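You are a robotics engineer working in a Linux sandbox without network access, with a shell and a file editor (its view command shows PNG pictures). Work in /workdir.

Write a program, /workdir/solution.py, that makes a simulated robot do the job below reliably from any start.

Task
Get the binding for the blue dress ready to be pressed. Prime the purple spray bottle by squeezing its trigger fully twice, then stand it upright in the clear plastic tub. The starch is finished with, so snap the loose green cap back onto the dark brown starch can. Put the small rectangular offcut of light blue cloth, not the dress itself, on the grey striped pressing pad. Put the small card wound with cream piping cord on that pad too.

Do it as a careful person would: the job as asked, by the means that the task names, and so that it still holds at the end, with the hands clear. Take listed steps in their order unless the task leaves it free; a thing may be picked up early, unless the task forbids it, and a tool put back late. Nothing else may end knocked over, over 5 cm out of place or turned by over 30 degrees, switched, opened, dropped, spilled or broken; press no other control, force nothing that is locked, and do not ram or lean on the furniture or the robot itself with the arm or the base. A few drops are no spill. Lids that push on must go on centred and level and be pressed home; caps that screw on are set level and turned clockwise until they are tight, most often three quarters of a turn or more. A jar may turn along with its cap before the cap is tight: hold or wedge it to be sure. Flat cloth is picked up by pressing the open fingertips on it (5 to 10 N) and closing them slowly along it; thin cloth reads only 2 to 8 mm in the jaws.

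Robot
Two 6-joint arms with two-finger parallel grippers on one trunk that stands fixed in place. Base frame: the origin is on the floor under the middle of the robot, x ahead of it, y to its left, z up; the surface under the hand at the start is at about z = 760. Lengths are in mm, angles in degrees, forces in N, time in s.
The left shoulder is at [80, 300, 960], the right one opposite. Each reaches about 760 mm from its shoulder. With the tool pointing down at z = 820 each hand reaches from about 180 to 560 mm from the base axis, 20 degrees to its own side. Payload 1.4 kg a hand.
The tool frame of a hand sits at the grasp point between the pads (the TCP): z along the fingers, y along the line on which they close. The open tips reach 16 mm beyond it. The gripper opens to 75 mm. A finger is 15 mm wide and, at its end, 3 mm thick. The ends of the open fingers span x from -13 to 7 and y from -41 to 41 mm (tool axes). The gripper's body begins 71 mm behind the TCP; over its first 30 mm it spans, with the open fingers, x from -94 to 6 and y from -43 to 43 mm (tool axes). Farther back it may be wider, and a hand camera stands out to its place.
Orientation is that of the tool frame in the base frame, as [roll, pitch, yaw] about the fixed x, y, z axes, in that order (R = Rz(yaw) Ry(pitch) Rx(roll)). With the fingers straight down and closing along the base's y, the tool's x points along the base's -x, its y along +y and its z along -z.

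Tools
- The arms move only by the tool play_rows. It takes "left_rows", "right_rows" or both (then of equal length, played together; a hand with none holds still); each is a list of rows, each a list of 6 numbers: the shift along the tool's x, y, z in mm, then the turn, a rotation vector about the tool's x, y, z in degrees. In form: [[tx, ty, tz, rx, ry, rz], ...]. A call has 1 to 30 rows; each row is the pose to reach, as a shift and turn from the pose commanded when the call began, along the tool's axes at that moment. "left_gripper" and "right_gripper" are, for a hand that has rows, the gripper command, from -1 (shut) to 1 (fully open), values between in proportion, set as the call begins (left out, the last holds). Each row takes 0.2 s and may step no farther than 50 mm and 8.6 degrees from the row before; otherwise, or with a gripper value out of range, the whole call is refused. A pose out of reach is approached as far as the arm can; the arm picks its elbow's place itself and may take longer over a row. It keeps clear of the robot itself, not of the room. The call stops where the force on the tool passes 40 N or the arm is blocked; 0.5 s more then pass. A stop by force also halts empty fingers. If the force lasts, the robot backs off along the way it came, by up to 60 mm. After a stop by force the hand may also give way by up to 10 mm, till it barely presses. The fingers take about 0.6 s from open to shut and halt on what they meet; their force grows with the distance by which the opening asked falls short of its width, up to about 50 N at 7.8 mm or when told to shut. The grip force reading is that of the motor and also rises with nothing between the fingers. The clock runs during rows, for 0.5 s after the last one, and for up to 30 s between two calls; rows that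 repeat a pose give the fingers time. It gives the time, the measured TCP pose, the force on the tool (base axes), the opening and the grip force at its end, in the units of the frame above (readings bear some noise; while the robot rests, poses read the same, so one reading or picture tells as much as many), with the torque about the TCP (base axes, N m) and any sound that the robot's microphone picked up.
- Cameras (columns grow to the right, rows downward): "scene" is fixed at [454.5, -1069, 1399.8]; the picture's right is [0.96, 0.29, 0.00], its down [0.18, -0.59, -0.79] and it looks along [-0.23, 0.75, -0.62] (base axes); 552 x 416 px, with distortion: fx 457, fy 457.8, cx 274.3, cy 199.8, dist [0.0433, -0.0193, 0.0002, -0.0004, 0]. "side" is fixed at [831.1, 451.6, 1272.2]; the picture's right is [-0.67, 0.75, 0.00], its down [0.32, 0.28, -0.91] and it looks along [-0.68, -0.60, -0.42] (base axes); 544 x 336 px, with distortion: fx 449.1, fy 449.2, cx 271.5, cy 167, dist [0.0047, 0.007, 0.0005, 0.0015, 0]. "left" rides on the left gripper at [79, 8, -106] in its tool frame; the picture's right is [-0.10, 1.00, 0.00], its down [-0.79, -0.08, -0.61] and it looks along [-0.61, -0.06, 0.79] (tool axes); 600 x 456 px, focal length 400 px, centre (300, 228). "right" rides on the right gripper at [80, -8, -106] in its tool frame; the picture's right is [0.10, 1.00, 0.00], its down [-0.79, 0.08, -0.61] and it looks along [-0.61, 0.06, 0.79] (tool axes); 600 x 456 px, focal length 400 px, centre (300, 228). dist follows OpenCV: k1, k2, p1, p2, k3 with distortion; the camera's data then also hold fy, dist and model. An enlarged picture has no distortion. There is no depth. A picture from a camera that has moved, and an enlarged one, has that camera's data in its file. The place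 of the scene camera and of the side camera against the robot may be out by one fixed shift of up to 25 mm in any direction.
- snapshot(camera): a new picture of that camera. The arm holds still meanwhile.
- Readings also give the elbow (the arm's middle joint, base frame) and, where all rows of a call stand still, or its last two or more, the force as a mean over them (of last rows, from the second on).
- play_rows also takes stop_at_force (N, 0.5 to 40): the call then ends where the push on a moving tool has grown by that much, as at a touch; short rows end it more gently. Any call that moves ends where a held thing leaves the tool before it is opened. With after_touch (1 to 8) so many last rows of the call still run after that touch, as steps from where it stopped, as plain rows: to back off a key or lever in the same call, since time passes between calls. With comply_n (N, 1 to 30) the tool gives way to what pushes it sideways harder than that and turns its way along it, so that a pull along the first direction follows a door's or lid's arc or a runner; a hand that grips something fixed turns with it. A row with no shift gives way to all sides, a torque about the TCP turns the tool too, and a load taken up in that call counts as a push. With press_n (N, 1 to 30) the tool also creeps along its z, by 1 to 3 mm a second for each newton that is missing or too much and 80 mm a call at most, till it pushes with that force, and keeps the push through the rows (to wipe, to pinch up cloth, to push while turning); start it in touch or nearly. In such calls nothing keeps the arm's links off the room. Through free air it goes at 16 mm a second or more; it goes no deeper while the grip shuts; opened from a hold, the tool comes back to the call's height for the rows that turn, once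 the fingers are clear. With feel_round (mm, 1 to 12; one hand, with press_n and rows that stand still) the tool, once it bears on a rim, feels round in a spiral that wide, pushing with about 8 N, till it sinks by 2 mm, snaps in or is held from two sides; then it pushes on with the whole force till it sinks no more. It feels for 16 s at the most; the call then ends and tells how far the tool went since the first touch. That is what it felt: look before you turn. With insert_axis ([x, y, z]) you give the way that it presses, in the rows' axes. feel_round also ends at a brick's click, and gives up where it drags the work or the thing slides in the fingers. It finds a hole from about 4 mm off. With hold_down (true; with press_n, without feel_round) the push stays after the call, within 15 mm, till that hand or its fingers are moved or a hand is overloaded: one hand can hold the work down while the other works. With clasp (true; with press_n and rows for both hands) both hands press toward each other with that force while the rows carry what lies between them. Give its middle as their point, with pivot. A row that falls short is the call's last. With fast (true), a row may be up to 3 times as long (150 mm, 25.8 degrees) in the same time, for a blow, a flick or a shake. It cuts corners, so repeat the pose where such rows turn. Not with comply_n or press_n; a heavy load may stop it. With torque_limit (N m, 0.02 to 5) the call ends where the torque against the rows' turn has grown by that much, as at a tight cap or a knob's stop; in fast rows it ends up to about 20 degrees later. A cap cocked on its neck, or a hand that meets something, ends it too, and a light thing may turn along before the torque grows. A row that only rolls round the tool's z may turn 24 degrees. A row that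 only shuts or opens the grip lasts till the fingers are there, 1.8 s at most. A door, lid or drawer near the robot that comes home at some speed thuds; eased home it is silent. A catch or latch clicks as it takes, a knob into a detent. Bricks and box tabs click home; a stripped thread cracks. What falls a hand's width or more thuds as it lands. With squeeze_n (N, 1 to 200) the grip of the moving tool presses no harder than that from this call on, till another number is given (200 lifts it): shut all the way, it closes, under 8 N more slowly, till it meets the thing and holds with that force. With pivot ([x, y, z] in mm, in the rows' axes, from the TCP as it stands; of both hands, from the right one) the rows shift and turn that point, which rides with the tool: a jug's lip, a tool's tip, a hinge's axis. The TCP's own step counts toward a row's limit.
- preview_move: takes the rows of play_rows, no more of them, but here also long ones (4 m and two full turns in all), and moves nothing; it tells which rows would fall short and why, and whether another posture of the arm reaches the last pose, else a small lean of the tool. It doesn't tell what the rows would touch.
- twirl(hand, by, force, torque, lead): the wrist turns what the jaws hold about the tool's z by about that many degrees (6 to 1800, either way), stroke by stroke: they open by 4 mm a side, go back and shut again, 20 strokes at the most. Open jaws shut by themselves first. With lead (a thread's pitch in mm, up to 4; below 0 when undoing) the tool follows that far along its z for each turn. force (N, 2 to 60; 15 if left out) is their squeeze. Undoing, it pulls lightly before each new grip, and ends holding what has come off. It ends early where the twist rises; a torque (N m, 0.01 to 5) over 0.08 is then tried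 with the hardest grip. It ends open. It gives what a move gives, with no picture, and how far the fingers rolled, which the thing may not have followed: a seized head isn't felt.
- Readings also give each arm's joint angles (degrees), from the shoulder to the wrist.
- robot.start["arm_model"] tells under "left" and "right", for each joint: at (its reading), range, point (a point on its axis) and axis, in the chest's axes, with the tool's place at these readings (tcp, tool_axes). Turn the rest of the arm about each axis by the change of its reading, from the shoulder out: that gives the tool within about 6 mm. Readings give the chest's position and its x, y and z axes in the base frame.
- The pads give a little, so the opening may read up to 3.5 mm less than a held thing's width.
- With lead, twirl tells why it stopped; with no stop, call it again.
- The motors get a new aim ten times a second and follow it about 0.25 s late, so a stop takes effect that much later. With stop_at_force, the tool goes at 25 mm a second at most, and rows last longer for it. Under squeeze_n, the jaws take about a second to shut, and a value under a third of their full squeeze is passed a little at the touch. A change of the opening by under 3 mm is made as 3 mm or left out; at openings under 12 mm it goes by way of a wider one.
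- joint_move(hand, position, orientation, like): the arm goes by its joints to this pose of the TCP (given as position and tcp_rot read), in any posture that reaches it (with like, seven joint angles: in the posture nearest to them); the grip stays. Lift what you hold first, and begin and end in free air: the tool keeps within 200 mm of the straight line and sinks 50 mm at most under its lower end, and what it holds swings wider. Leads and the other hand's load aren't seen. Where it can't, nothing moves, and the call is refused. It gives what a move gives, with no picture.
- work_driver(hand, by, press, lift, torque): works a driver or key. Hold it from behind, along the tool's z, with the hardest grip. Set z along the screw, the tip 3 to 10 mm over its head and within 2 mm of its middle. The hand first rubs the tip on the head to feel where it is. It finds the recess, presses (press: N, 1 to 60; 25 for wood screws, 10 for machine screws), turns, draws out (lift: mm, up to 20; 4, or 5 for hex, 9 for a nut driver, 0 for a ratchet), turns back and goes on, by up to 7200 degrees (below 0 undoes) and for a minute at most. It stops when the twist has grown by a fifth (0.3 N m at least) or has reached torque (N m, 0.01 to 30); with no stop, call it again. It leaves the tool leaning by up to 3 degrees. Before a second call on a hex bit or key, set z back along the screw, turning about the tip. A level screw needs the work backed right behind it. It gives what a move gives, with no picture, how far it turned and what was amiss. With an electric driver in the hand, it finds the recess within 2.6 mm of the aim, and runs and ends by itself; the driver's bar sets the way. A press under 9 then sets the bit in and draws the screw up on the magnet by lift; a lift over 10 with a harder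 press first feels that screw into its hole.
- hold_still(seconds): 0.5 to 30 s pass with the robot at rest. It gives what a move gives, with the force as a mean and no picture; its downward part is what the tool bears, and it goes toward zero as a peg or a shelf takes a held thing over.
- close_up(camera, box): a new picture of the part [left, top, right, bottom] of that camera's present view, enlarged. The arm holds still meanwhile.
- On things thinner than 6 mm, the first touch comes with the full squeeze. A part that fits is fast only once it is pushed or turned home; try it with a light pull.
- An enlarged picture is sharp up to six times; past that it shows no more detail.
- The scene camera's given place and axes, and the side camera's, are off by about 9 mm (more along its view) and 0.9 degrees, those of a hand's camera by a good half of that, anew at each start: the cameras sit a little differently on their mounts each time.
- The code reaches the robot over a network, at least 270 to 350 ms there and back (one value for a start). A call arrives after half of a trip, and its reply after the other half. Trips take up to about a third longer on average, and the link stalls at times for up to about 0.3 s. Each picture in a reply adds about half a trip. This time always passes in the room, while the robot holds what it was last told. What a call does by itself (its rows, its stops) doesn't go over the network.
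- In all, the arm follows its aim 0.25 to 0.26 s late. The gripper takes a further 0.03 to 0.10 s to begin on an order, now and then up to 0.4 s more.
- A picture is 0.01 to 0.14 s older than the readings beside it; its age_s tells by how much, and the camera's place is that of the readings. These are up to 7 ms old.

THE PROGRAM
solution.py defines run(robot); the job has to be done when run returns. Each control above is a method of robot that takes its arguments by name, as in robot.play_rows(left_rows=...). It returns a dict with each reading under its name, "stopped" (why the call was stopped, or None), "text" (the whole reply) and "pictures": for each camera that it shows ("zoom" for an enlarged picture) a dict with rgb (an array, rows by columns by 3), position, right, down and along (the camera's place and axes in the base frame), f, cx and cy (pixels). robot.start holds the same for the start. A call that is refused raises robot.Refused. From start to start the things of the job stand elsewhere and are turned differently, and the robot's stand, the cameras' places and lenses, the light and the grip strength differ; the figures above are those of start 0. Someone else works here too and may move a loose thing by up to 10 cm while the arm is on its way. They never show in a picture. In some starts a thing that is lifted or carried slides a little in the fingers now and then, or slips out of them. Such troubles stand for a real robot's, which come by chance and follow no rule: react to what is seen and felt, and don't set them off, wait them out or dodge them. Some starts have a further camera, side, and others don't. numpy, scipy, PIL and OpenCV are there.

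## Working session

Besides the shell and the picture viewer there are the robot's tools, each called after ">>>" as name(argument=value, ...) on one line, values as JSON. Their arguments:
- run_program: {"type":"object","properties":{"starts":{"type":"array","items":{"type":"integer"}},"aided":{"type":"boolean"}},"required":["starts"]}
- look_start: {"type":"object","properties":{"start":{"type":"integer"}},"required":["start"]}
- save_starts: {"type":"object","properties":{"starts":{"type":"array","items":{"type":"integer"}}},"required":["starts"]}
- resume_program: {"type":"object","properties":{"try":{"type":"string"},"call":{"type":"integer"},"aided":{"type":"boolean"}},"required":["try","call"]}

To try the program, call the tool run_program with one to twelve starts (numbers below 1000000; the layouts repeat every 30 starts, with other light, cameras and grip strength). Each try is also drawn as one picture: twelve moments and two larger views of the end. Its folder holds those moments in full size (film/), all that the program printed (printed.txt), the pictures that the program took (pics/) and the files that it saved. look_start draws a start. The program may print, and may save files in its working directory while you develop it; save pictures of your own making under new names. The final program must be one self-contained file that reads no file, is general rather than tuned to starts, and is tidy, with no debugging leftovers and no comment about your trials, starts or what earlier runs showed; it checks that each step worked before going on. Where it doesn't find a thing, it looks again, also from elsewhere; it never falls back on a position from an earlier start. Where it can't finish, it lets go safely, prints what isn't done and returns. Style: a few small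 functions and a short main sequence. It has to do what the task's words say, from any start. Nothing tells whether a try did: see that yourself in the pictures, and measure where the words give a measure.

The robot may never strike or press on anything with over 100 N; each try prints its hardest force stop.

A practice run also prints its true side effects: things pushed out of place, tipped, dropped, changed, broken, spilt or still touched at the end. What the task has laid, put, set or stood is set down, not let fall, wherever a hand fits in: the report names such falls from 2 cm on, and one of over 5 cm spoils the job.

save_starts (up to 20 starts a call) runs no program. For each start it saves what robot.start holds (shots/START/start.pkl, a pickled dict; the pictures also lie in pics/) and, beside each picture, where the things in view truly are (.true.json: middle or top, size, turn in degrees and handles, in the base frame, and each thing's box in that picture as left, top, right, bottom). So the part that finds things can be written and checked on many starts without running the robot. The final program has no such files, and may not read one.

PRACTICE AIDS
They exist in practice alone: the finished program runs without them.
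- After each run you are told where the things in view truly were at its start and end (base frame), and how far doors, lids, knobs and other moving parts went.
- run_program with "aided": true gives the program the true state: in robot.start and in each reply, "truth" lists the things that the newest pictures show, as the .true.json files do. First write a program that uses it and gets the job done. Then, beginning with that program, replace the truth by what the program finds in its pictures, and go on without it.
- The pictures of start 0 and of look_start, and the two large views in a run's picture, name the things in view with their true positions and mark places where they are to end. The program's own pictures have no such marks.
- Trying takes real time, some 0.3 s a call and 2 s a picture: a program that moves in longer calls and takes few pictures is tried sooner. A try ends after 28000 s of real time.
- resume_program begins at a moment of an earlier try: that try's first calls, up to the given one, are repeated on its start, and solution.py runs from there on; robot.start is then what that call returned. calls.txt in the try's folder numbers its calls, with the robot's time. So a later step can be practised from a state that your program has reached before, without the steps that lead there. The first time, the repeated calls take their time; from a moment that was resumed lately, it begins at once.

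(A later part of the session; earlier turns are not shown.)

```bash
cd /workdir/dev; wc -l src/*.py; cat src/10_geom.py src/20_shapes.py src/30_kin.py src/40_arm.py
```

```text
   94 src/10_geom.py
   96 src/20_shapes.py
   92 src/30_kin.py
  174 src/40_arm.py
  122 src/50_plan.py
  107 src/60_view.py
   71 src/70_calib.py
  186 src/75_find.py
  101 src/78_look.py
  227 src/80_handle.py
   64 src/90_bottle.py
   53 src/92_cap.py
   96 src/94_pad.py
   83 src/99_main.py
 1566 total
"""Get the binding ready to be pressed: prime and stow the spray bottle, cap the starch can,
and put the offcut and the card of cord on the pressing pad.

Lengths are in mm, angles in degrees, poses are 4 x 4 matrices in the base frame.
"""
import itertools
import math
from collections import namedtuple

import cv2
import numpy as np
from scipy.optimize import least_squares
from scipy.spatial import ConvexHull
from scipy.spatial.distance import cdist
from scipy.spatial.transform import Rotation

TABLE = 760.0
UP = np.array([0.0, 0.0, 1.0])


class Trouble(Exception):
    """A step did not work out; the text says why."""


class Blocked(Trouble):
    """There is no room for a hand round a thing."""


# ---------------------------------------------------------------- geometry

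def turn(axis, angle):
    c, s = math.cos(math.radians(angle)), math.sin(math.radians(angle))
    i, j = {"x": (1, 2), "y": (2, 0), "z": (0, 1)}[axis]
    pose = np.eye(4)
    pose[i, i], pose[i, j], pose[j, i], pose[j, j] = c, -s, s, c
    return pose


def shift(x=0.0, y=0.0, z=0.0):
    pose = np.eye(4)
    pose[:3, 3] = x, y, z
    return pose


def from_row(row):
    pose = shift(*row[:3])
    pose[:3, :3] = cv2.Rodrigues(np.radians(np.asarray(row[3:], float)))[0]
    return pose


def to_row(pose):
    return np.r_[pose[:3, 3], Rotation.from_matrix(pose[:3, :3]).as_rotvec(degrees=True)]


def inverse(pose):
    return np.linalg.inv(pose)


def apply(pose, points):
    return np.asarray(points, float) @ pose[:3, :3].T + pose[:3, 3]


def place(pose):
    return pose[:3, 3]


def heading(vector):
    return math.degrees(math.atan2(vector[1], vector[0]))


def lean(pose):
    """The angle between a pose's z axis and the vertical."""
    return math.degrees(math.acos(np.clip(pose[2, 2], -1, 1)))


def upright(pose):
    return shift(*place(pose)) @ turn("z", heading(pose[:, 0]))


def length(vector):
    return np.linalg.norm(vector, axis=-1)


def wrap(angle, period=360):
    return (angle + period / 2) % period - period / 2


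def between(start, end, step=12.0, angle=4.0):
    """Poses along the straight way from start to end, the end included."""
    row = to_row(inverse(start) @ end)
    count = max(1, math.ceil(max(length(row[:3]) / step, length(row[3:]) / angle)))
    return [start @ from_row(row * k / count) for k in range(1, count + 1)]


# ---------------------------------------------------------------- shapes of the things

def rings(*levels):
    """Points on level ellipses, each given as (height, radius) or (height, radius x, radius y)."""
    a = np.linspace(0, 2 * np.pi, 20, endpoint=False)
    return np.vstack([np.c_[r[0] * np.cos(a), r[-1] * np.sin(a), z + 0 * a] for z, *r in levels])


def slab(outline, width, radius=1.0):
    """Points on an outline in x and z that is given a width in y and then padded all round by the radius."""
    ways = np.array([way for way in itertools.product((-1, 0, 1), repeat=3) if any(way)])
    return np.vstack([(x, side * width / 2, z) + radius * way / length(way)
                      for x, z in outline for side in (-1, 1) for way in ways if way[1] * side >= 0])


def box(xs, ys, zs):
    return np.array(list(itertools.product(xs, ys, zs)), float)


def rounded(z, half_x, half_y, radius):
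    """Points on a level rectangle with round corners."""
    a = np.radians([corner + k for corner in (0, 90, 180, 270) for k in (1, 30, 60, 89)])
    return np.c_[np.sign(np.cos(a)) * (half_x - radius) + radius * np.cos(a),
                 np.sign(np.sin(a)) * (half_y - radius) + radius * np.sin(a), z + 0 * a]


def spheres(points, radius):
    points = np.atleast_2d(points)
    return np.c_[points, np.full(len(points), float(radius))]


class Part:
    """A convex piece of one colour."""

    def __init__(self, colour, points):
        hull = ConvexHull(points)
        self.colour, self.points = colour, points[hull.vertices]
        self.planes = np.unique(hull.equations.round(4), axis=0)
        self.low, self.high = points.min(0), points.max(0)

    def gap(self, balls):
        """The least distance to these spheres; below zero where they cut into the part."""
        points, radii = balls[:, :3], balls[:, 3]
        rough = length(np.maximum(0, np.maximum(self.low - points, points - self.high))) - radii
        near = rough < 40
        if not near.any():
            return 40.0
        exact = (points[near] @ self.planes[:, :3].T + self.planes[:, 3]).max(1) - radii[near]
        return float(np.where(rough[near] > -radii[near], np.maximum(exact, rough[near]), exact).min())

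    def entry(self, eye, points):
        """At what share of the way from the eye to each point a line of sight enters the part; infinite if never."""
        outside = self.planes[:, :3] @ eye + self.planes[:, 3] + 0.3
        nearing = (eye - points) @ self.planes[:, :3].T + 1e-9
        enter = np.where(nearing > 0, outside / nearing, 0).max(1)
        leave = np.where(nearing < 0, outside / nearing, np.inf).min(1)
        return np.where(enter < leave, enter, np.inf)


# Each thing's origin is the middle of its foot. The bottle's nozzle points along its -x.
SHAPES = {
    "bottle": [Part("purple", rings((0, 28.4, 20.9), (5, 32.2, 23.8), (58, 32.2, 23.8), (75, 27.2, 20.8), (116, 13.4))),
               Part("purple", rings((116, 13.4), (140, 13.4))),
               Part("orange", rings((140, 16.2), (158, 16.2))),
               Part("orange", rings((158, 10.6), (169, 10.6))),
               Part("white", slab([(-41, 182.4), (-41, 199.4), (22, 196.8), (19.4, 168.6), (-8, 172.5)], 18.8, 2.4)),
               Part("white", slab([(22, 196.8), (30.2, 189), (37, 163.7), (35, 160.6), (19.4, 168.6)], 18.8, 2.4)),
               Part("orange", box((-57, -43), (-7.6, 7.6), (184, 199))),
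               Part("orange", slab([(-40, 176), (-31.5, 176), (-40, 152), (-45.5, 152)], 11.7)),
               Part("orange", slab([(-45.5, 152), (-40, 152), (-39, 134.2), (-42.5, 134.2)], 11.7))],
    "can": [Part("brown", rings((0, 25.7), (82, 25.7))),
            Part("green", rings((82, 25.7), (96.5, 25.7))),
            Part(None, rings((96.5, 25.7), (107.5, 20))),
            Part("bright", rings((108, 20.5), (113, 7))),
            Part(None, rings((113, 7), (125, 5))),
            Part("bright", rings((125, 5.5), (136, 5.5)))],
    "cap": [Part("green", rings((0, 22.5), (34, 22.5)))],
    "card": [Part("cream", np.vstack([box((-35, 35), (-24, 24), (14, 16)), box((-29, 29), (-30, 30), (11, 19)),
                                      box((-29, 29), (-20, 20), (3, 27)), box((-29, 29), (-7, 7), (0, 30))]))],
    "tub": [Part("pale", np.vstack([rounded(0, 58, 38, 10), rounded(50, 65, 45, 13)]))],
    "pad": [Part("pale", box((-180, 180), (-145, 145), (0, 21)))],
}
OUTLINES = {name: Part(None, box(*zip(np.min([p.low for p in parts], 0), np.max([p.high for p in parts], 0))))
            for name, parts in SHAPES.items()}
SKINS = {name: spheres(np.vstack([(p.points + np.roll(p.points, k, 0)) / 2 for p in parts for k in (0, 20)]), 0)
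         for name, parts in SHAPES.items()}
PAD_HEIGHT, TUB_FLOOR, CAP_SEAT = 21.0, 4.0, 106.0
ROUND = ("can", "cap")
WEIGHTS = {"bottle": 3.0, "cap": 0.1, "card": 0.3}
CROSSBAR = Part(None, box((-60, 185), (-425, 425), (835, 895)))


def middle(name, pose):
    return apply(pose, (0, 0, OUTLINES[name].high[2] / 2))


# ---------------------------------------------------------------- the arms' build

FINGERS_DOWN = np.diag([-1.0, 1.0, -1.0, 1.0])
JOINT_LOW = np.array([-120, -60, -64, -178, -88, -118.0])
JOINT_HIGH = np.array([120, 118, 85, -2, 88, 118.0])
JOINT_AXES = ("z", "y", "y", "y", "x", "z")
JOINT_SIGNS = (1, 1, 1, 1, -1, -1)
LINKS = ((20, 0, 0), (0, 0, 264), (245, 0, 60), (0, 0, -74), (0, 0, 0), (-44, 0, -166.3))
PARKED = np.array([0, -42, 24, -10, 0, 0.0])
FRICTION_LAG = np.array([0.25, 0.55, 0.35, 0.45, 0.35, 0.3])
STIFFNESS = np.array([80, 80, 80, 10, 10, 10]) * 1000 * math.pi / 180  # N mm per degree
BACKLASH = np.array([0.15, 0, 0, 0, 0.07, 0.06])
FULL_OPENING = 75.0
FINGERTIP = 15.5
# A finger's sections: tool z, how far it extends towards -x, and its thickness.
FINGER = np.array([(15.5, -4.5, 2.5), (0, -18, 6), (-16, -32, 10), (-39, -56, 19), (-50, -76, 25),
                   (-56, -94, 28), (-72, -94, 28)])


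def link_frames(base, joints):
    """The frame after each joint, and last the tool's."""
    frames, frame = [], shift(*base)
    for axis, sign, angle, link in zip(JOINT_AXES, JOINT_SIGNS, joints, LINKS):
        frames.append(frame @ turn(axis, sign * angle))
        frame = frames[-1] @ shift(*link)
    return frames + [frame @ FINGERS_DOWN]


def solve_joints(base, tool, stretch=False):
    """The elbow-up joint angles for a tool pose, or None beyond the arm's length."""
    wrist = tool @ FINGERS_DOWN @ shift(44, 0, 166.3)
    x, y, z = place(wrist) - base
    swing = heading((x, y))
    m = turn("z", -swing) @ wrist
    pitch = math.atan2(m[0, 2], m[2, 2])
    out, up = math.hypot(x, y) - 20 + 74 * math.sin(pitch), z + 74 * math.cos(pitch)
    span, upper, fore = math.hypot(out, up), 264.0, math.hypot(245, 60)
    if not (stretch or 60 < span < upper + fore):
        return None
    span = min(span, upper + fore - 1e-6)
    shoulder = math.atan2(out, up) - math.acos((upper ** 2 + span ** 2 - fore ** 2) / (2 * upper * span))
    forearm = math.atan2(out - upper * math.sin(shoulder), up - upper * math.cos(shoulder)) - math.atan2(245, 60)
    return np.r_[swing, np.degrees([shoulder, forearm - shoulder, pitch - forearm,
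                                    math.asin(np.clip(m[1, 2], -1, 1)), -math.atan2(m[1, 0], m[1, 1])])]


def freedom(joints):
    """How far the nearest joint is from the end of its range."""
    return min((joints - JOINT_LOW).min(), (JOINT_HIGH - joints).min())


def sag(joints):
    """How far the arm's weight bends the joints beyond their readings."""
    return np.array([0, 1.05, 0, -0.8, -0.33, 0]) * np.sin(np.radians([0, joints[1], 0, joints[1:4].sum(), joints[4], 0]))


def finger_spheres():
    found = []
    for z in (15, 11, 7, 3, -1, -6, -11, -17, -24, -32, -41, -51, -62):
        back, thick = (np.interp(-z, -FINGER[:, 0], FINGER[:, k]) for k in (1, 2))
        r = thick / 2
        found += [(x, r, z, r) for x in np.linspace(7 - r, back + 1.3 * r, 2 + int((7 - back) / (4 + r)))]
    return np.array(found)


FINGER_SPHERES = finger_spheres()
PALM_SPHERES = np.vstack([spheres(box((-83, -57, -31, -5), (-33, -11, 11, 33), (-80,)), 14),
                          spheres(box((-44,), (0,), (-105, -130, -160, -185)), 32), spheres((-82, 0, -100), 18)])
CAMERA_SPHERES = np.vstack([spheres(box(range(0, 80, 15), (0,), (-125,)), 12),
                            spheres(box((88,), (-8, 8), (-122,)), 18)])
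CROSSBAR_SPHERES = spheres(box(range(-35, 170, 28), range(-400, 401, 25), (870,)), 25)


def hand_spheres(opening):
    """Spheres (x, y, z, radius) that fill the hand, in the tool frame."""
    finger = FINGER_SPHERES + (0, opening / 2, 0, 0)
    return np.vstack([finger, finger * (1, -1, 1, 1), PALM_SPHERES, CAMERA_SPHERES])


def moved(pose, balls):
    return np.c_[apply(pose, balls[:, :3]), balls[:, 3]]


def sphere_gap(these, those):
    return float((cdist(these[:, :3], those[:, :3]) - these[:, None, 3] - those[:, 3]).min())


def pointing(yaw, tilt, roll=0.0):
    """Fingers down, tilted away from the camera's side towards the heading yaw."""
    return turn("z", yaw) @ turn("y", -tilt) @ turn("x", roll) @ FINGERS_DOWN


# ---------------------------------------------------------------- moving an arm

class Arm:
    """One arm. Joint angles are those that the motors read; poses are where the hand truly is."""

    def __init__(self, robot, name):
        self.robot, self.name = robot, name
        self.side = 1 if name == "left" else -1
        self.base = np.array([60.0, 300.0 * self.side, 960.0])
        self.footing, self.offsets, self.slack = np.eye(4), np.zeros(6), np.zeros(6)
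        at, m = robot.start["arm_model"][name]["at"], -self.side
        self.motors = np.array([m * at[0], at[1], at[3] - 90, at[4] - 90, m * (at[5] - 90), m * at[6]])
        self.sounds = ""
        self.take_in(robot.start)
        self.command = self.read_pose(self.motors)
        self.command_known = False
        self.given_mount = inverse(self.command) @ camera_pose(robot.start["pictures"][name])
        self.mount, self.cast = self.given_mount, np.float32([-0.05, 0.1, 5.1])
        self.load, self.grasp, self.hold, self.origin, self.held_at = None, None, None, None, 0.0
        self.lift, self.bearing = 0.0, np.zeros(3)  # the upward force that the hand exerts, and where on the tool
        self.bulks = {}

    def reading(self, what):
        return np.array(self.reply[f"{self.name}_{what}"], float)

    def read_pose(self, joints):
        return link_frames(self.base, joints)[-1]

    def frames(self, joints):
        return self.footing @ link_frames(self.base, joints + self.offsets + sag(joints))

    def take_in(self, reply):
        """Note a reply's readings, and on which side of its backlash each joint now stands."""
        self.reply, before = reply, self.motors
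        pose = shift(*self.reading("position"))
        pose[:3, :3] = Rotation.from_euler("xyz", self.reading("tcp_rot"), degrees=True).as_matrix()
        self.motors = solve_joints(self.base, pose, stretch=True)
        self.slack = np.clip(self.slack + before - self.motors, -BACKLASH, BACKLASH)
        self.joints = self.motors + self.slack
        self.sounds += reply.get("heard") or ""
        return not reply.get("stopped")

    @property
    def tool(self):
        return self.frames(self.joints)[-1]

    @property
    def opening(self):
        return float(self.reading("grip_width"))

    def listen(self):
        """What was heard during this arm's moves since this was last asked."""
        sounds, self.sounds = self.sounds, ""
        return sounds

    def reach(self, tool, spare=3.0):
        """The joint angles for this pose, or None if it leaves a joint less than spare to its end."""
        joints = solve_joints(self.base, inverse(self.footing) @ tool)
        if joints is None:
            return None
        joints = joints - self.offsets - sag(joints - self.offsets)
        return joints if freedom(joints) >= spare else None

    def reach_all(self, tools, spare=3.0):
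        path = []
        for tool in tools:
            path.append(self.reach(tool, spare))
            if path[-1] is None or np.abs(path[-1] - path[max(0, len(path) - 2)]).max() > 45:
                return None
        return path

    def body(self, joints, opening):
        """Spheres that fill the hand, the wrist, and the links up to the wrist."""
        f = self.frames(joints)
        shoulder, elbow, wrist = (place(frame) for frame in f[1:4])
        links = np.vstack([spheres([self.base - 45 * UP, shoulder], 48),
                           spheres(np.linspace(shoulder, elbow, 7), 38),
                           spheres(np.linspace(apply(f[2], (0, 0, 50)), apply(f[2], (195, 0, 60)), 6), 38)])
        motors = spheres([wrist, apply(f[3], (68, 0, -70))], 44)
        return moved(f[-1], hand_spheres(opening)), motors, links

    def bulk(self, parked):
        """A few spheres that cover the whole arm, parked or as it stands."""
        key = "parked" if parked else self.reply["clock"]
        if key not in self.bulks:
            hand, motors, links = self.body(PARKED if parked else self.joints, FULL_OPENING)
            tips = hand[[0, len(FINGER_SPHERES)]] + (0, 0, 0, 20)
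            self.bulks[key] = np.vstack([hand[hand[:, 3] > 9], tips, motors, links])
        return self.bulks[key]

    def aim(self, joints):
        """The pose to command so that the soft joints exert the hand's force at these angles."""
        frames = self.frames(joints)
        point = apply(frames[-1], self.bearing)
        levers = [sign * frame[:3, "xyz".index(axis)] @ np.cross(point - place(frame), UP)
                  for frame, axis, sign in zip(frames, JOINT_AXES, JOINT_SIGNS)]
        return self.read_pose(joints + self.lift * np.array(levers) / STIFFNESS)

    def play(self, poses, **options):
        """Command these poses, one a row and more where a step is too long; False if stopped."""
        poses = [pose for a, b in zip([self.command] + poses, poses) for pose in between(a, b, 48, 8.2)]
        return all(self.call(poses[k:k + 30], options) for k in range(0, len(poses), 30))

    def call(self, commands, options):
        rows = [to_row(inverse(self.command) @ pose).round(3).tolist() for pose in commands]
        if not self.take_in(self.robot.play_rows(**{f"{self.name}_rows": rows}, **options)):
            line = [p for a, b in zip([self.command] + commands, commands) for p in between(a, b, 0.5)]
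            commands = [min(line, key=lambda pose: length(place(pose) - self.reading("position")))]
            self.command_known = False
        self.command = commands[-1]
        return not self.reply["stopped"]

    def resync(self):
        """In free air, command the present pose outright, so that rows start from a known one."""
        if self.command_known:
            return
        q, m = self.motors, -self.side
        pose = self.read_pose(q)
        try:
            reply = self.robot.joint_move(
                hand=self.name, position=place(pose).tolist(),
                orientation=Rotation.from_matrix(pose[:3, :3]).as_euler("xyz", degrees=True).tolist(),
                like=[float(a) for a in (m * q[0], q[1], 0, q[2] + 90, q[3] + 90, m * q[4] + 90, m * q[5])])
            self.command, self.command_known = pose, self.take_in(reply)
        except self.robot.Refused:
            pass

    def follow(self, path, speed=200.0, **options):
        """Go through these joint angles, leading each joint by its friction; False if stopped."""
        path = np.array([self.joints] + list(path))
        poses = [self.read_pose(q) for q in path]
        steps = np.array([to_row(inverse(a) @ b) for a, b in zip(poses, poses[1:])])
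        way = np.r_[0, np.cumsum(np.maximum(length(steps[:, :3]), 6 * length(steps[:, 3:])) + 1e-6)]
        count = math.ceil(way[-1] / (0.2 * speed)) + 2
        pace = np.minimum(1, np.minimum(np.arange(count) + 1, count - np.arange(count)) / 3)
        marks = np.r_[0, np.cumsum(pace)] / pace.sum() * way[-1]
        commands = []
        for mark in marks[1:]:
            q, behind = (np.array([np.interp(s, way, angles) for angles in path.T]) for s in (mark, mark - 8))
            commands.append(self.aim(q + FRICTION_LAG * np.tanh((q - behind) / 0.15)))
        return self.play(commands, **options)

    def slide(self, tool, speed=80.0, **options):
        """Go straight to this pose."""
        path = self.reach_all(between(self.tool, tool), spare=-1)
        if path is None:
            raise Trouble("the arm does not reach that far")
        return self.follow(path, speed, **options)

    def settle(self, tool, within=1.5, point=(0, 0, 0)):
        """Nudge the joints through their friction until that point of the tool is in its place."""
        goal, extra = self.reach(tool, spare=-1), np.zeros(6)
        if goal is None:
            raise Trouble("the arm does not reach that far")
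        for _ in range(7):
            miss = goal - self.joints
            if length(apply(self.tool, point) - apply(tool, point)) < within and np.abs(miss).max() < 0.8:
                return
            self.play([self.aim(goal + 0.8 * FRICTION_LAG * np.tanh(miss / 0.1) + extra)])
            extra += 0.7 * (goal - self.joints)

    def press(self, force, joints=None):
        """Come to press down with this force, staying at these joint angles or else at the present ones."""
        commands = []
        for self.lift in np.linspace(self.lift, -force, 4)[1:]:
            commands.append(self.aim(self.joints if joints is None else joints))
        return self.play(commands)

    def set_grip(self, opening, squeeze=200):
        """Move the fingers and return the opening at which they stop."""
        self.play([self.command] * 2, squeeze_n=squeeze, **{f"{self.name}_gripper": 2 * opening / FULL_OPENING - 1})
        return self.opening
```

```bash
cd /workdir/dev; cat src/50_plan.py src/60_view.py src/70_calib.py
```

```text
# ---------------------------------------------------------------- keeping clear

class Room:
    """The robot's arms and what it knows of the things around them."""

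    def __init__(self, robot):
        self.robot = robot
        self.arms = [Arm(robot, "left"), Arm(robot, "right")]
        self.poses, self.offcut, self.squeezes, self.snapped = {}, None, 0, False
        self.floor = TABLE + 212  # until the things are found, all below this counts as taken
        self.desk = None  # a frame on the near edge of the work, its x pointing away from the robot
        self.random = np.random.default_rng(0)

    def other(self, arm):
        return self.arms[arm is self.arms[0]]

    def besides(self, name):
        return {thing: pose for thing, pose in self.poses.items() if thing != name}

    def gap_to_things(self, balls, ignore=()):
        gaps = [CROSSBAR.gap(balls)]
        for name, pose in self.poses.items():
            if name not in ignore and OUTLINES[name].gap(local := moved(inverse(pose), balls)) < 40:
                gaps += [part.gap(local) for part in SHAPES[name]]
        return min(gaps)

    def clearance(self, arm, joints, opening=None, ignore=(), parked=False):
        """The least distance from the arm to the table, the things and the robot itself.

        With parked, the other arm is taken to be out of the way, unless it holds something.
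        """
        other = self.other(arm)
        hand, motors, links = arm.body(joints, arm.opening if opening is None else opening)
        moving = np.vstack([hand, motors, links[5:]])
        lowest = moving[moving[:, 3] > 6] if "table" in ignore else moving
        gaps = [(lowest[:, 2] - lowest[:, 3]).min() - self.floor,
                self.gap_to_things(moving, (arm.load, *ignore)), length(moving[:, :2]).min() - 130,
                sphere_gap(hand[hand[:, 3] < 30], links) + 10, sphere_gap(hand[-2:], motors) + 15]
        return min(*gaps, sphere_gap(moving[moving[:, 3] > 9], other.bulk(parked and not other.load)) - 25)

    def route(self, arm, goal):
        """A clear path in joint angles for the empty hand, or None."""
        start = arm.joints
        ends = [(q, self.clearance(arm, q) - 1) for q in (start, goal)]

        def clear(q):
            return self.clearance(arm, q) >= min(20, *(gap + 0.3 * np.abs(q - end).max() for end, gap in ends))

        def detour():
            shares = np.sort(self.random.uniform(-0.2, 1.2, self.random.integers(1, 3))).clip(0, 1)
            spread = self.random.uniform(0.2, 1.5) * np.array([15, 15, 15, 20, 20, 20])
            rise = self.random.uniform(0, 1) * np.array([0, -25, 0, 10, 0, 0])
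            return [np.clip(start + s * (goal - start) + rise + self.random.normal(0, spread),
                            JOINT_LOW + 4, JOINT_HIGH - 4) for s in shares]

        ways = [np.array([start, *stops, goal]) for stops in [[]] + [detour() for _ in range(600)]]
        for way in sorted(ways, key=lambda way: length(np.diff(way, axis=0) * (2, 2, 2, 1, 1, 0.5)).sum()):
            path = [q for a, b in zip(way, way[1:]) for q in np.linspace(a, b, 2 + int(np.abs(a - b).max() / 2))[1:]]
            if all(clear(path[k]) for k in self.random.permutation(len(path))):
                return path
        return None

    def travel(self, arm, goal):
        """Take the empty hand to these joint angles, sending the other arm aside if it is in the way."""
        arm.resync()
        free = self.clearance(arm, goal) >= min(20, self.clearance(arm, goal, parked=True))
        path = self.route(arm, goal) if free else None
        if path is None and self.park(self.other(arm)):
            path = self.route(arm, goal)
        if path is None:
            raise Trouble("there is no clear way for the arm")
        if not arm.follow(path):
            raise Trouble("the arm was stopped on its way")

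    def park(self, arm):
        """Fold an empty arm back in front of its shoulder; False if it stays where it is."""
        if arm.load or np.abs(arm.joints - PARKED).max() < 4:
            return False
        arm.resync()
        path = self.route(arm, PARKED)
        return path is not None and arm.follow(path)


def lookouts():
    """Many postures with the first joint at zero, and the tool's pose in each, seen from the arm's base."""
    joints = np.random.default_rng(1).uniform([0, -30, -50, -90, -35, -110], [0, 70, 60, -6, 35, 110], (30000, 6))
    joints = joints[np.abs(joints[:, 1:4].sum(1) + 5) < 40]
    tools = np.array([link_frames((0, 0, 0), q)[-1] for q in joints])
    useful = (np.abs(tools[:, 2, 3]) < 140) & (tools[:, 0, 3] > 150)
    return joints[useful], tools[useful]


LOOKOUT_JOINTS, LOOKOUT_TOOLS = lookouts()


def outlook(room, arm, target, distance, wrist=None, unlike=()):
    """Joint angles from which the arm's camera looks down on the target, or None.

    wrist gives the angles wished for its last two joints; unlike lists camera places to keep away from.
    """
    cameras = LOOKOUT_TOOLS @ arm.mount
    high = LOOKOUT_TOOLS[:, 2, 3] + arm.base[2] > room.floor + 36
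    choices = []
    for swing in heading(target - arm.base) + np.arange(-60, 61, 6):
        frame = shift(*arm.base) @ turn("z", swing)
        sight = apply(inverse(frame), target) - cameras[:, :3, 3]
        seen = np.einsum("ni,nij->nj", sight, cameras[:, :3, :3])
        aside = length(seen[:, :2] / np.maximum(seen[:, 2:], 1) - (0, -0.28))
        joints = LOOKOUT_JOINTS + (swing, 0, 0, 0, 0, 0)
        cost = (400 * aside ** 2 + 60 * np.abs(np.log(length(sight) / distance)) + 80 * sight[:, 2] / length(sight)
                + 0.05 * length(joints - arm.joints))
        if wrist is not None:
            cost += 0.5 * length((joints[:, 4:] - wrist) * (1.5, 1))
        for eye in unlike:
            cost += 0.3 * np.maximum(0, 130 - length(apply(frame, cameras[:, :3, 3]) - eye))
        keep = high & (aside < 0.4)
        choices.append(np.c_[cost[keep], joints[keep]])
    choices = np.vstack(choices)
    best = choices[np.argsort(choices[:, 0])[:600], 1:]
    return next((q for q in best if room.clearance(arm, q, parked=True) >= 22), None)


# ---------------------------------------------------------------- pictures

def camera_pose(picture):
    pose = shift(*picture["position"])
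    pose[:3, :3] = Rotation.from_matrix(np.c_[picture["right"], picture["down"], picture["along"]]).as_matrix()
    return pose


def blur(image, sigma):
    return cv2.GaussianBlur(np.float32(image), (0, 0), sigma)


def grow(mask, by):
    """Widen a mask by so many pixels, or narrow it if that is below zero."""
    disc = cv2.getStructuringElement(cv2.MORPH_ELLIPSE, (2 * abs(by) + 1,) * 2)
    return (cv2.dilate if by > 0 else cv2.erode)(np.uint8(mask), disc) > 0


def sample(image, pixels):
    """The picture's values at these places; zero outside it."""
    flat = np.float32(pixels).clip(-9, 9999).reshape(-1, pixels.shape[-2], 2)
    return cv2.remap(np.float32(image), flat, None, cv2.INTER_LINEAR).reshape(pixels.shape[:-1] + image.shape[2:])


def ramp(values, none, full):
    return np.clip((values - none) / (full - none), 0, 1)


def tints(rgb):
    """For each pixel, the logarithms of red over green, of blue over green, and of the brightness."""
    logs = np.log(blur(rgb, 1) + 4)
    return np.dstack([logs[..., 0] - logs[..., 1], logs[..., 2] - logs[..., 1], logs.mean(2)])


def balance(views):
    """The tint of the light blue cloth, by which a camera's colour cast is known."""
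    pixels = np.vstack([view.tints[view.free][::7] for view in views])
    pixels = pixels[(pixels[:, 2] > 4.4) & (np.abs(pixels[:, 0] + pixels[:, 1]) < 0.35)]
    blueness = pixels[:, 1] - pixels[:, 0]
    return np.median(pixels[blueness > np.percentile(blueness, 96) - 0.06], axis=0)


# How well a tint (red, blue, light), taken against that of the cloth, fits each colour.
COLOURS = {
    "purple": lambda r, b, light: ramp(r, 0.25, 0.4) * ramp(b, -0.1, 0.1),
    "orange": lambda r, b, light: ramp(r, 0.3, 0.4) * ramp(r + b, -0.25, -0.4) * ramp(light, -2, -1.6),
    "green": lambda r, b, light: ramp(r, 0.06, -0.06) * ramp(r + b, -0.15, -0.25),
    "brown": lambda r, b, light: ramp(r + b, 0.05, 0.25) * ramp(b, -0.1, -0.22),
    "white": lambda r, b, light: (ramp(r, 0.34, 0.26) * ramp(r + b, -0.45, -0.35) * ramp(light, -1.0, -0.6)
                                  * np.maximum(ramp(r - b, 0.12, 0.2), ramp(light, 0.2, 0.27))),
    "bright": lambda r, b, light: 2 * light.clip(-1.2, 0.4),
    "blue": lambda r, b, light: ramp(r - b, 0.2, 0.13) * ramp(np.abs(r + b), 0.25, 0.15) * ramp(light, -1.7, -1.3),
    "pale": lambda r, b, light: ramp(np.abs(r - b - 0.36), 0.2, 0.14) * ramp(r, 0, 0.06) * ramp(light, -1.5, -1.1),
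    "cream": lambda r, b, light: (ramp(r - b, 0.46, 0.54) * ramp(r + b, -0.09, -0.14) * ramp(light, -1.2, -0.8)
                                  * ramp(np.abs(r - 0.25), 0.2, 0.14)),
    "table": lambda r, b, light: (r > 0.22) & (b < -0.27) & (r - b < 1.15) & (r + b < 0.1) & (light < -0.55),
}


class View:
    """A picture from a hand's camera."""

    def __init__(self, room, arm, picture=None):
        picture = picture or room.robot.snapshot(camera=arm.name)["pictures"][arm.name]
        self.arm, self.joints, self.rgb = arm, arm.joints, picture["rgb"]
        self.focal, self.centre = picture["f"], np.array([picture["cx"], picture["cy"]]) - 0.5
        self.pose, self.tints, self.masks = self.locate(), tints(self.rgb), {}
        hand = hand_spheres(arm.opening)[:-len(CAMERA_SPHERES)] + (0, 0, 0, 3.5)
        other = room.other(arm)
        rest = np.vstack([*other.body(other.joints, other.opening), CROSSBAR_SPHERES]) + (0, 0, 0, 10)
        self.free = ~self.covered_by(np.vstack([moved(arm.tool, hand), rest]))

    def locate(self):
        return self.arm.frames(self.joints)[-1] @ self.arm.mount

    def mask(self, colour):
        if colour not in self.masks:
            self.masks[colour] = np.float32(COLOURS[colour](*(self.tints - self.arm.cast).transpose(2, 0, 1)))
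        return self.masks[colour]

    def project(self, points):
        seen = (points - place(self.pose)) @ self.pose[:3, :3]
        return self.centre + self.focal * seen[..., :2] / np.maximum(seen[..., 2:], 10)

    def on_level(self, pixels, z):
        """Where the lines of sight through these pixels meet the height z."""
        rays = np.c_[(pixels - self.centre) / self.focal, np.ones(len(pixels))] @ self.pose[:3, :3].T
        return place(self.pose) + rays * (z - self.pose[2, 3]) / rays[:, 2:]

    def silhouette(self, name, pose):
        mask = np.zeros(self.rgb.shape[:2], np.uint8)
        for part in SHAPES[name]:
            cv2.fillConvexPoly(mask, cv2.convexHull(np.int32(self.project(apply(pose, part.points)))), 1)
        return mask > 0

    def hide(self, name, pose):
        self.free &= ~grow(self.silhouette(name, pose), 3)

    def covered_by(self, balls):
        mask = np.zeros(self.rgb.shape[:2], np.uint8)
        depths = apply(inverse(self.pose), balls[:, :3])[:, 2]
        for pixel, depth, radius in zip(self.project(balls[:, :3]), depths, balls[:, 3]):
            if depth > radius:
                cv2.circle(mask, np.int32(pixel).tolist(), int(self.focal * radius / depth), 1, -1)
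        return mask > 0


# ---------------------------------------------------------------- learning the arms' errors

GRID_STEP = 1.5
GRID = np.stack(np.meshgrid(np.arange(0, 860, GRID_STEP), np.arange(-760, 560, GRID_STEP), [TABLE]), -1)[:, :, 0]
# An arm's errors: the shift and turn of its foot, the offsets of its joints, the shift and turn of its camera.
USUAL_ERRORS = np.array([[0, 0, -2, 0, -1.1, 0], [0, 0.7, 0, 0.7, 0, 0], [0, 0, 0, 0, 0, 0]])
ERROR_SPREAD = np.array([[3, 3, 3, 0.3, 0.45, 0.01], [0.4, 0.4, 0.7, 2.2, 2, 2.5], [3, 3, 4.5, 0.3, 0.3, 0.3]])


def table_grain(view):
    """The pattern of the table top as if seen from straight above, and where it shows."""
    pixels = view.project(GRID)
    steep = length(GRID - place(view.pose)) < 2.6 * (view.pose[2, 3] - TABLE)
    bare = grow(grow(view.mask("table"), 1) & view.free, -4)
    mask = np.float32((sample(bare, pixels) > 0.99) & steep)

    def mean(image, sigma):
        return blur(image * mask, sigma) / (blur(mask, sigma) + 1e-4)

    grey = sample(blur(np.log(view.rgb.mean(2) + 8), 0.8), pixels)
    grain = mean(grey, 1) - mean(grey, 5)
    return grain / np.sqrt(mean(grain ** 2, 7) + 1e-4) * mask, mask


def match_grain(first, second, search, half=14):
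    """Pairs of places on the table where two patterns look alike."""
    common = cv2.blur(first[1] * second[1], (2 * half + 1,) * 2) > 0.7
    edge, pairs = half + search, []
    for y, x in edge + half * np.argwhere(common[edge:-edge:half, edge:-edge:half]):
        score = cv2.matchTemplate(second[0][y - edge:y + edge + 1, x - edge:x + edge + 1],
                                  first[0][y - half:y + half + 1, x - half:x + half + 1], cv2.TM_CCORR_NORMED)
        _, best, _, (i, j) = cv2.minMaxLoc(score)
        if best > 0.6 and 0 < min(i, j) and max(i, j) < 2 * search:
            di, dj = ((a - c) / (2 * (a - 2 * b + c) - 1e-9) for a, b, c in (score[j, i - 1:i + 2], score[j - 1:j + 2, i]))
            pairs.append((GRID[y, x], GRID[y, x] + GRID_STEP * np.array([i + di - search, j + dj - search, 0])))
    pairs = np.array(pairs).reshape(-1, 2, 3)
    if len(pairs) >= 10:
        agree = cv2.findHomography(pairs[:, 0, :2], pairs[:, 1, :2], cv2.RANSAC, 1.8)[1][:, 0] > 0
        if agree.sum() >= 10:
            return pairs[agree][::1 + agree.sum() // 40]
    return pairs[:0]


def calibrate(arms, views):
    """Find the joints' and cameras' fixed errors, so that all views agree on the table's pattern."""

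    def assume(errors):
        for arm, (footing, offsets, mount) in zip(arms, USUAL_ERRORS + errors.reshape(2, 3, 6) * ERROR_SPREAD):
            arm.footing = shift(*arm.base) @ from_row(footing) @ shift(*-arm.base)
            arm.offsets, arm.mount = offsets, arm.given_mount @ from_row(mount)
        for view in views:
            view.pose = view.locate()

    def misses(errors):
        assume(errors)
        return np.concatenate([(b.project(a.on_level(here, TABLE)) - there).ravel() for a, b, here, there in matches])

    errors = np.zeros(2 * ERROR_SPREAD.size)
    for search in (26, 5):
        grains = [table_grain(view) for view in views]
        matches = []
        for (a, first), (b, second) in itertools.combinations(zip(views, grains), 2):
            pairs = match_grain(first, second, search)
            matches.append((a, b, a.project(pairs[:, 0]), b.project(pairs[:, 1])))
        for tolerance in (search, search / 3, search / 8):
            weights = 1 / np.hypot(1, misses(errors) / tolerance)
            errors = least_squares(lambda e: np.r_[weights * misses(e), 2 * e], errors, max_nfev=8).x
        assume(errors)
    return np.abs(misses(errors))
```

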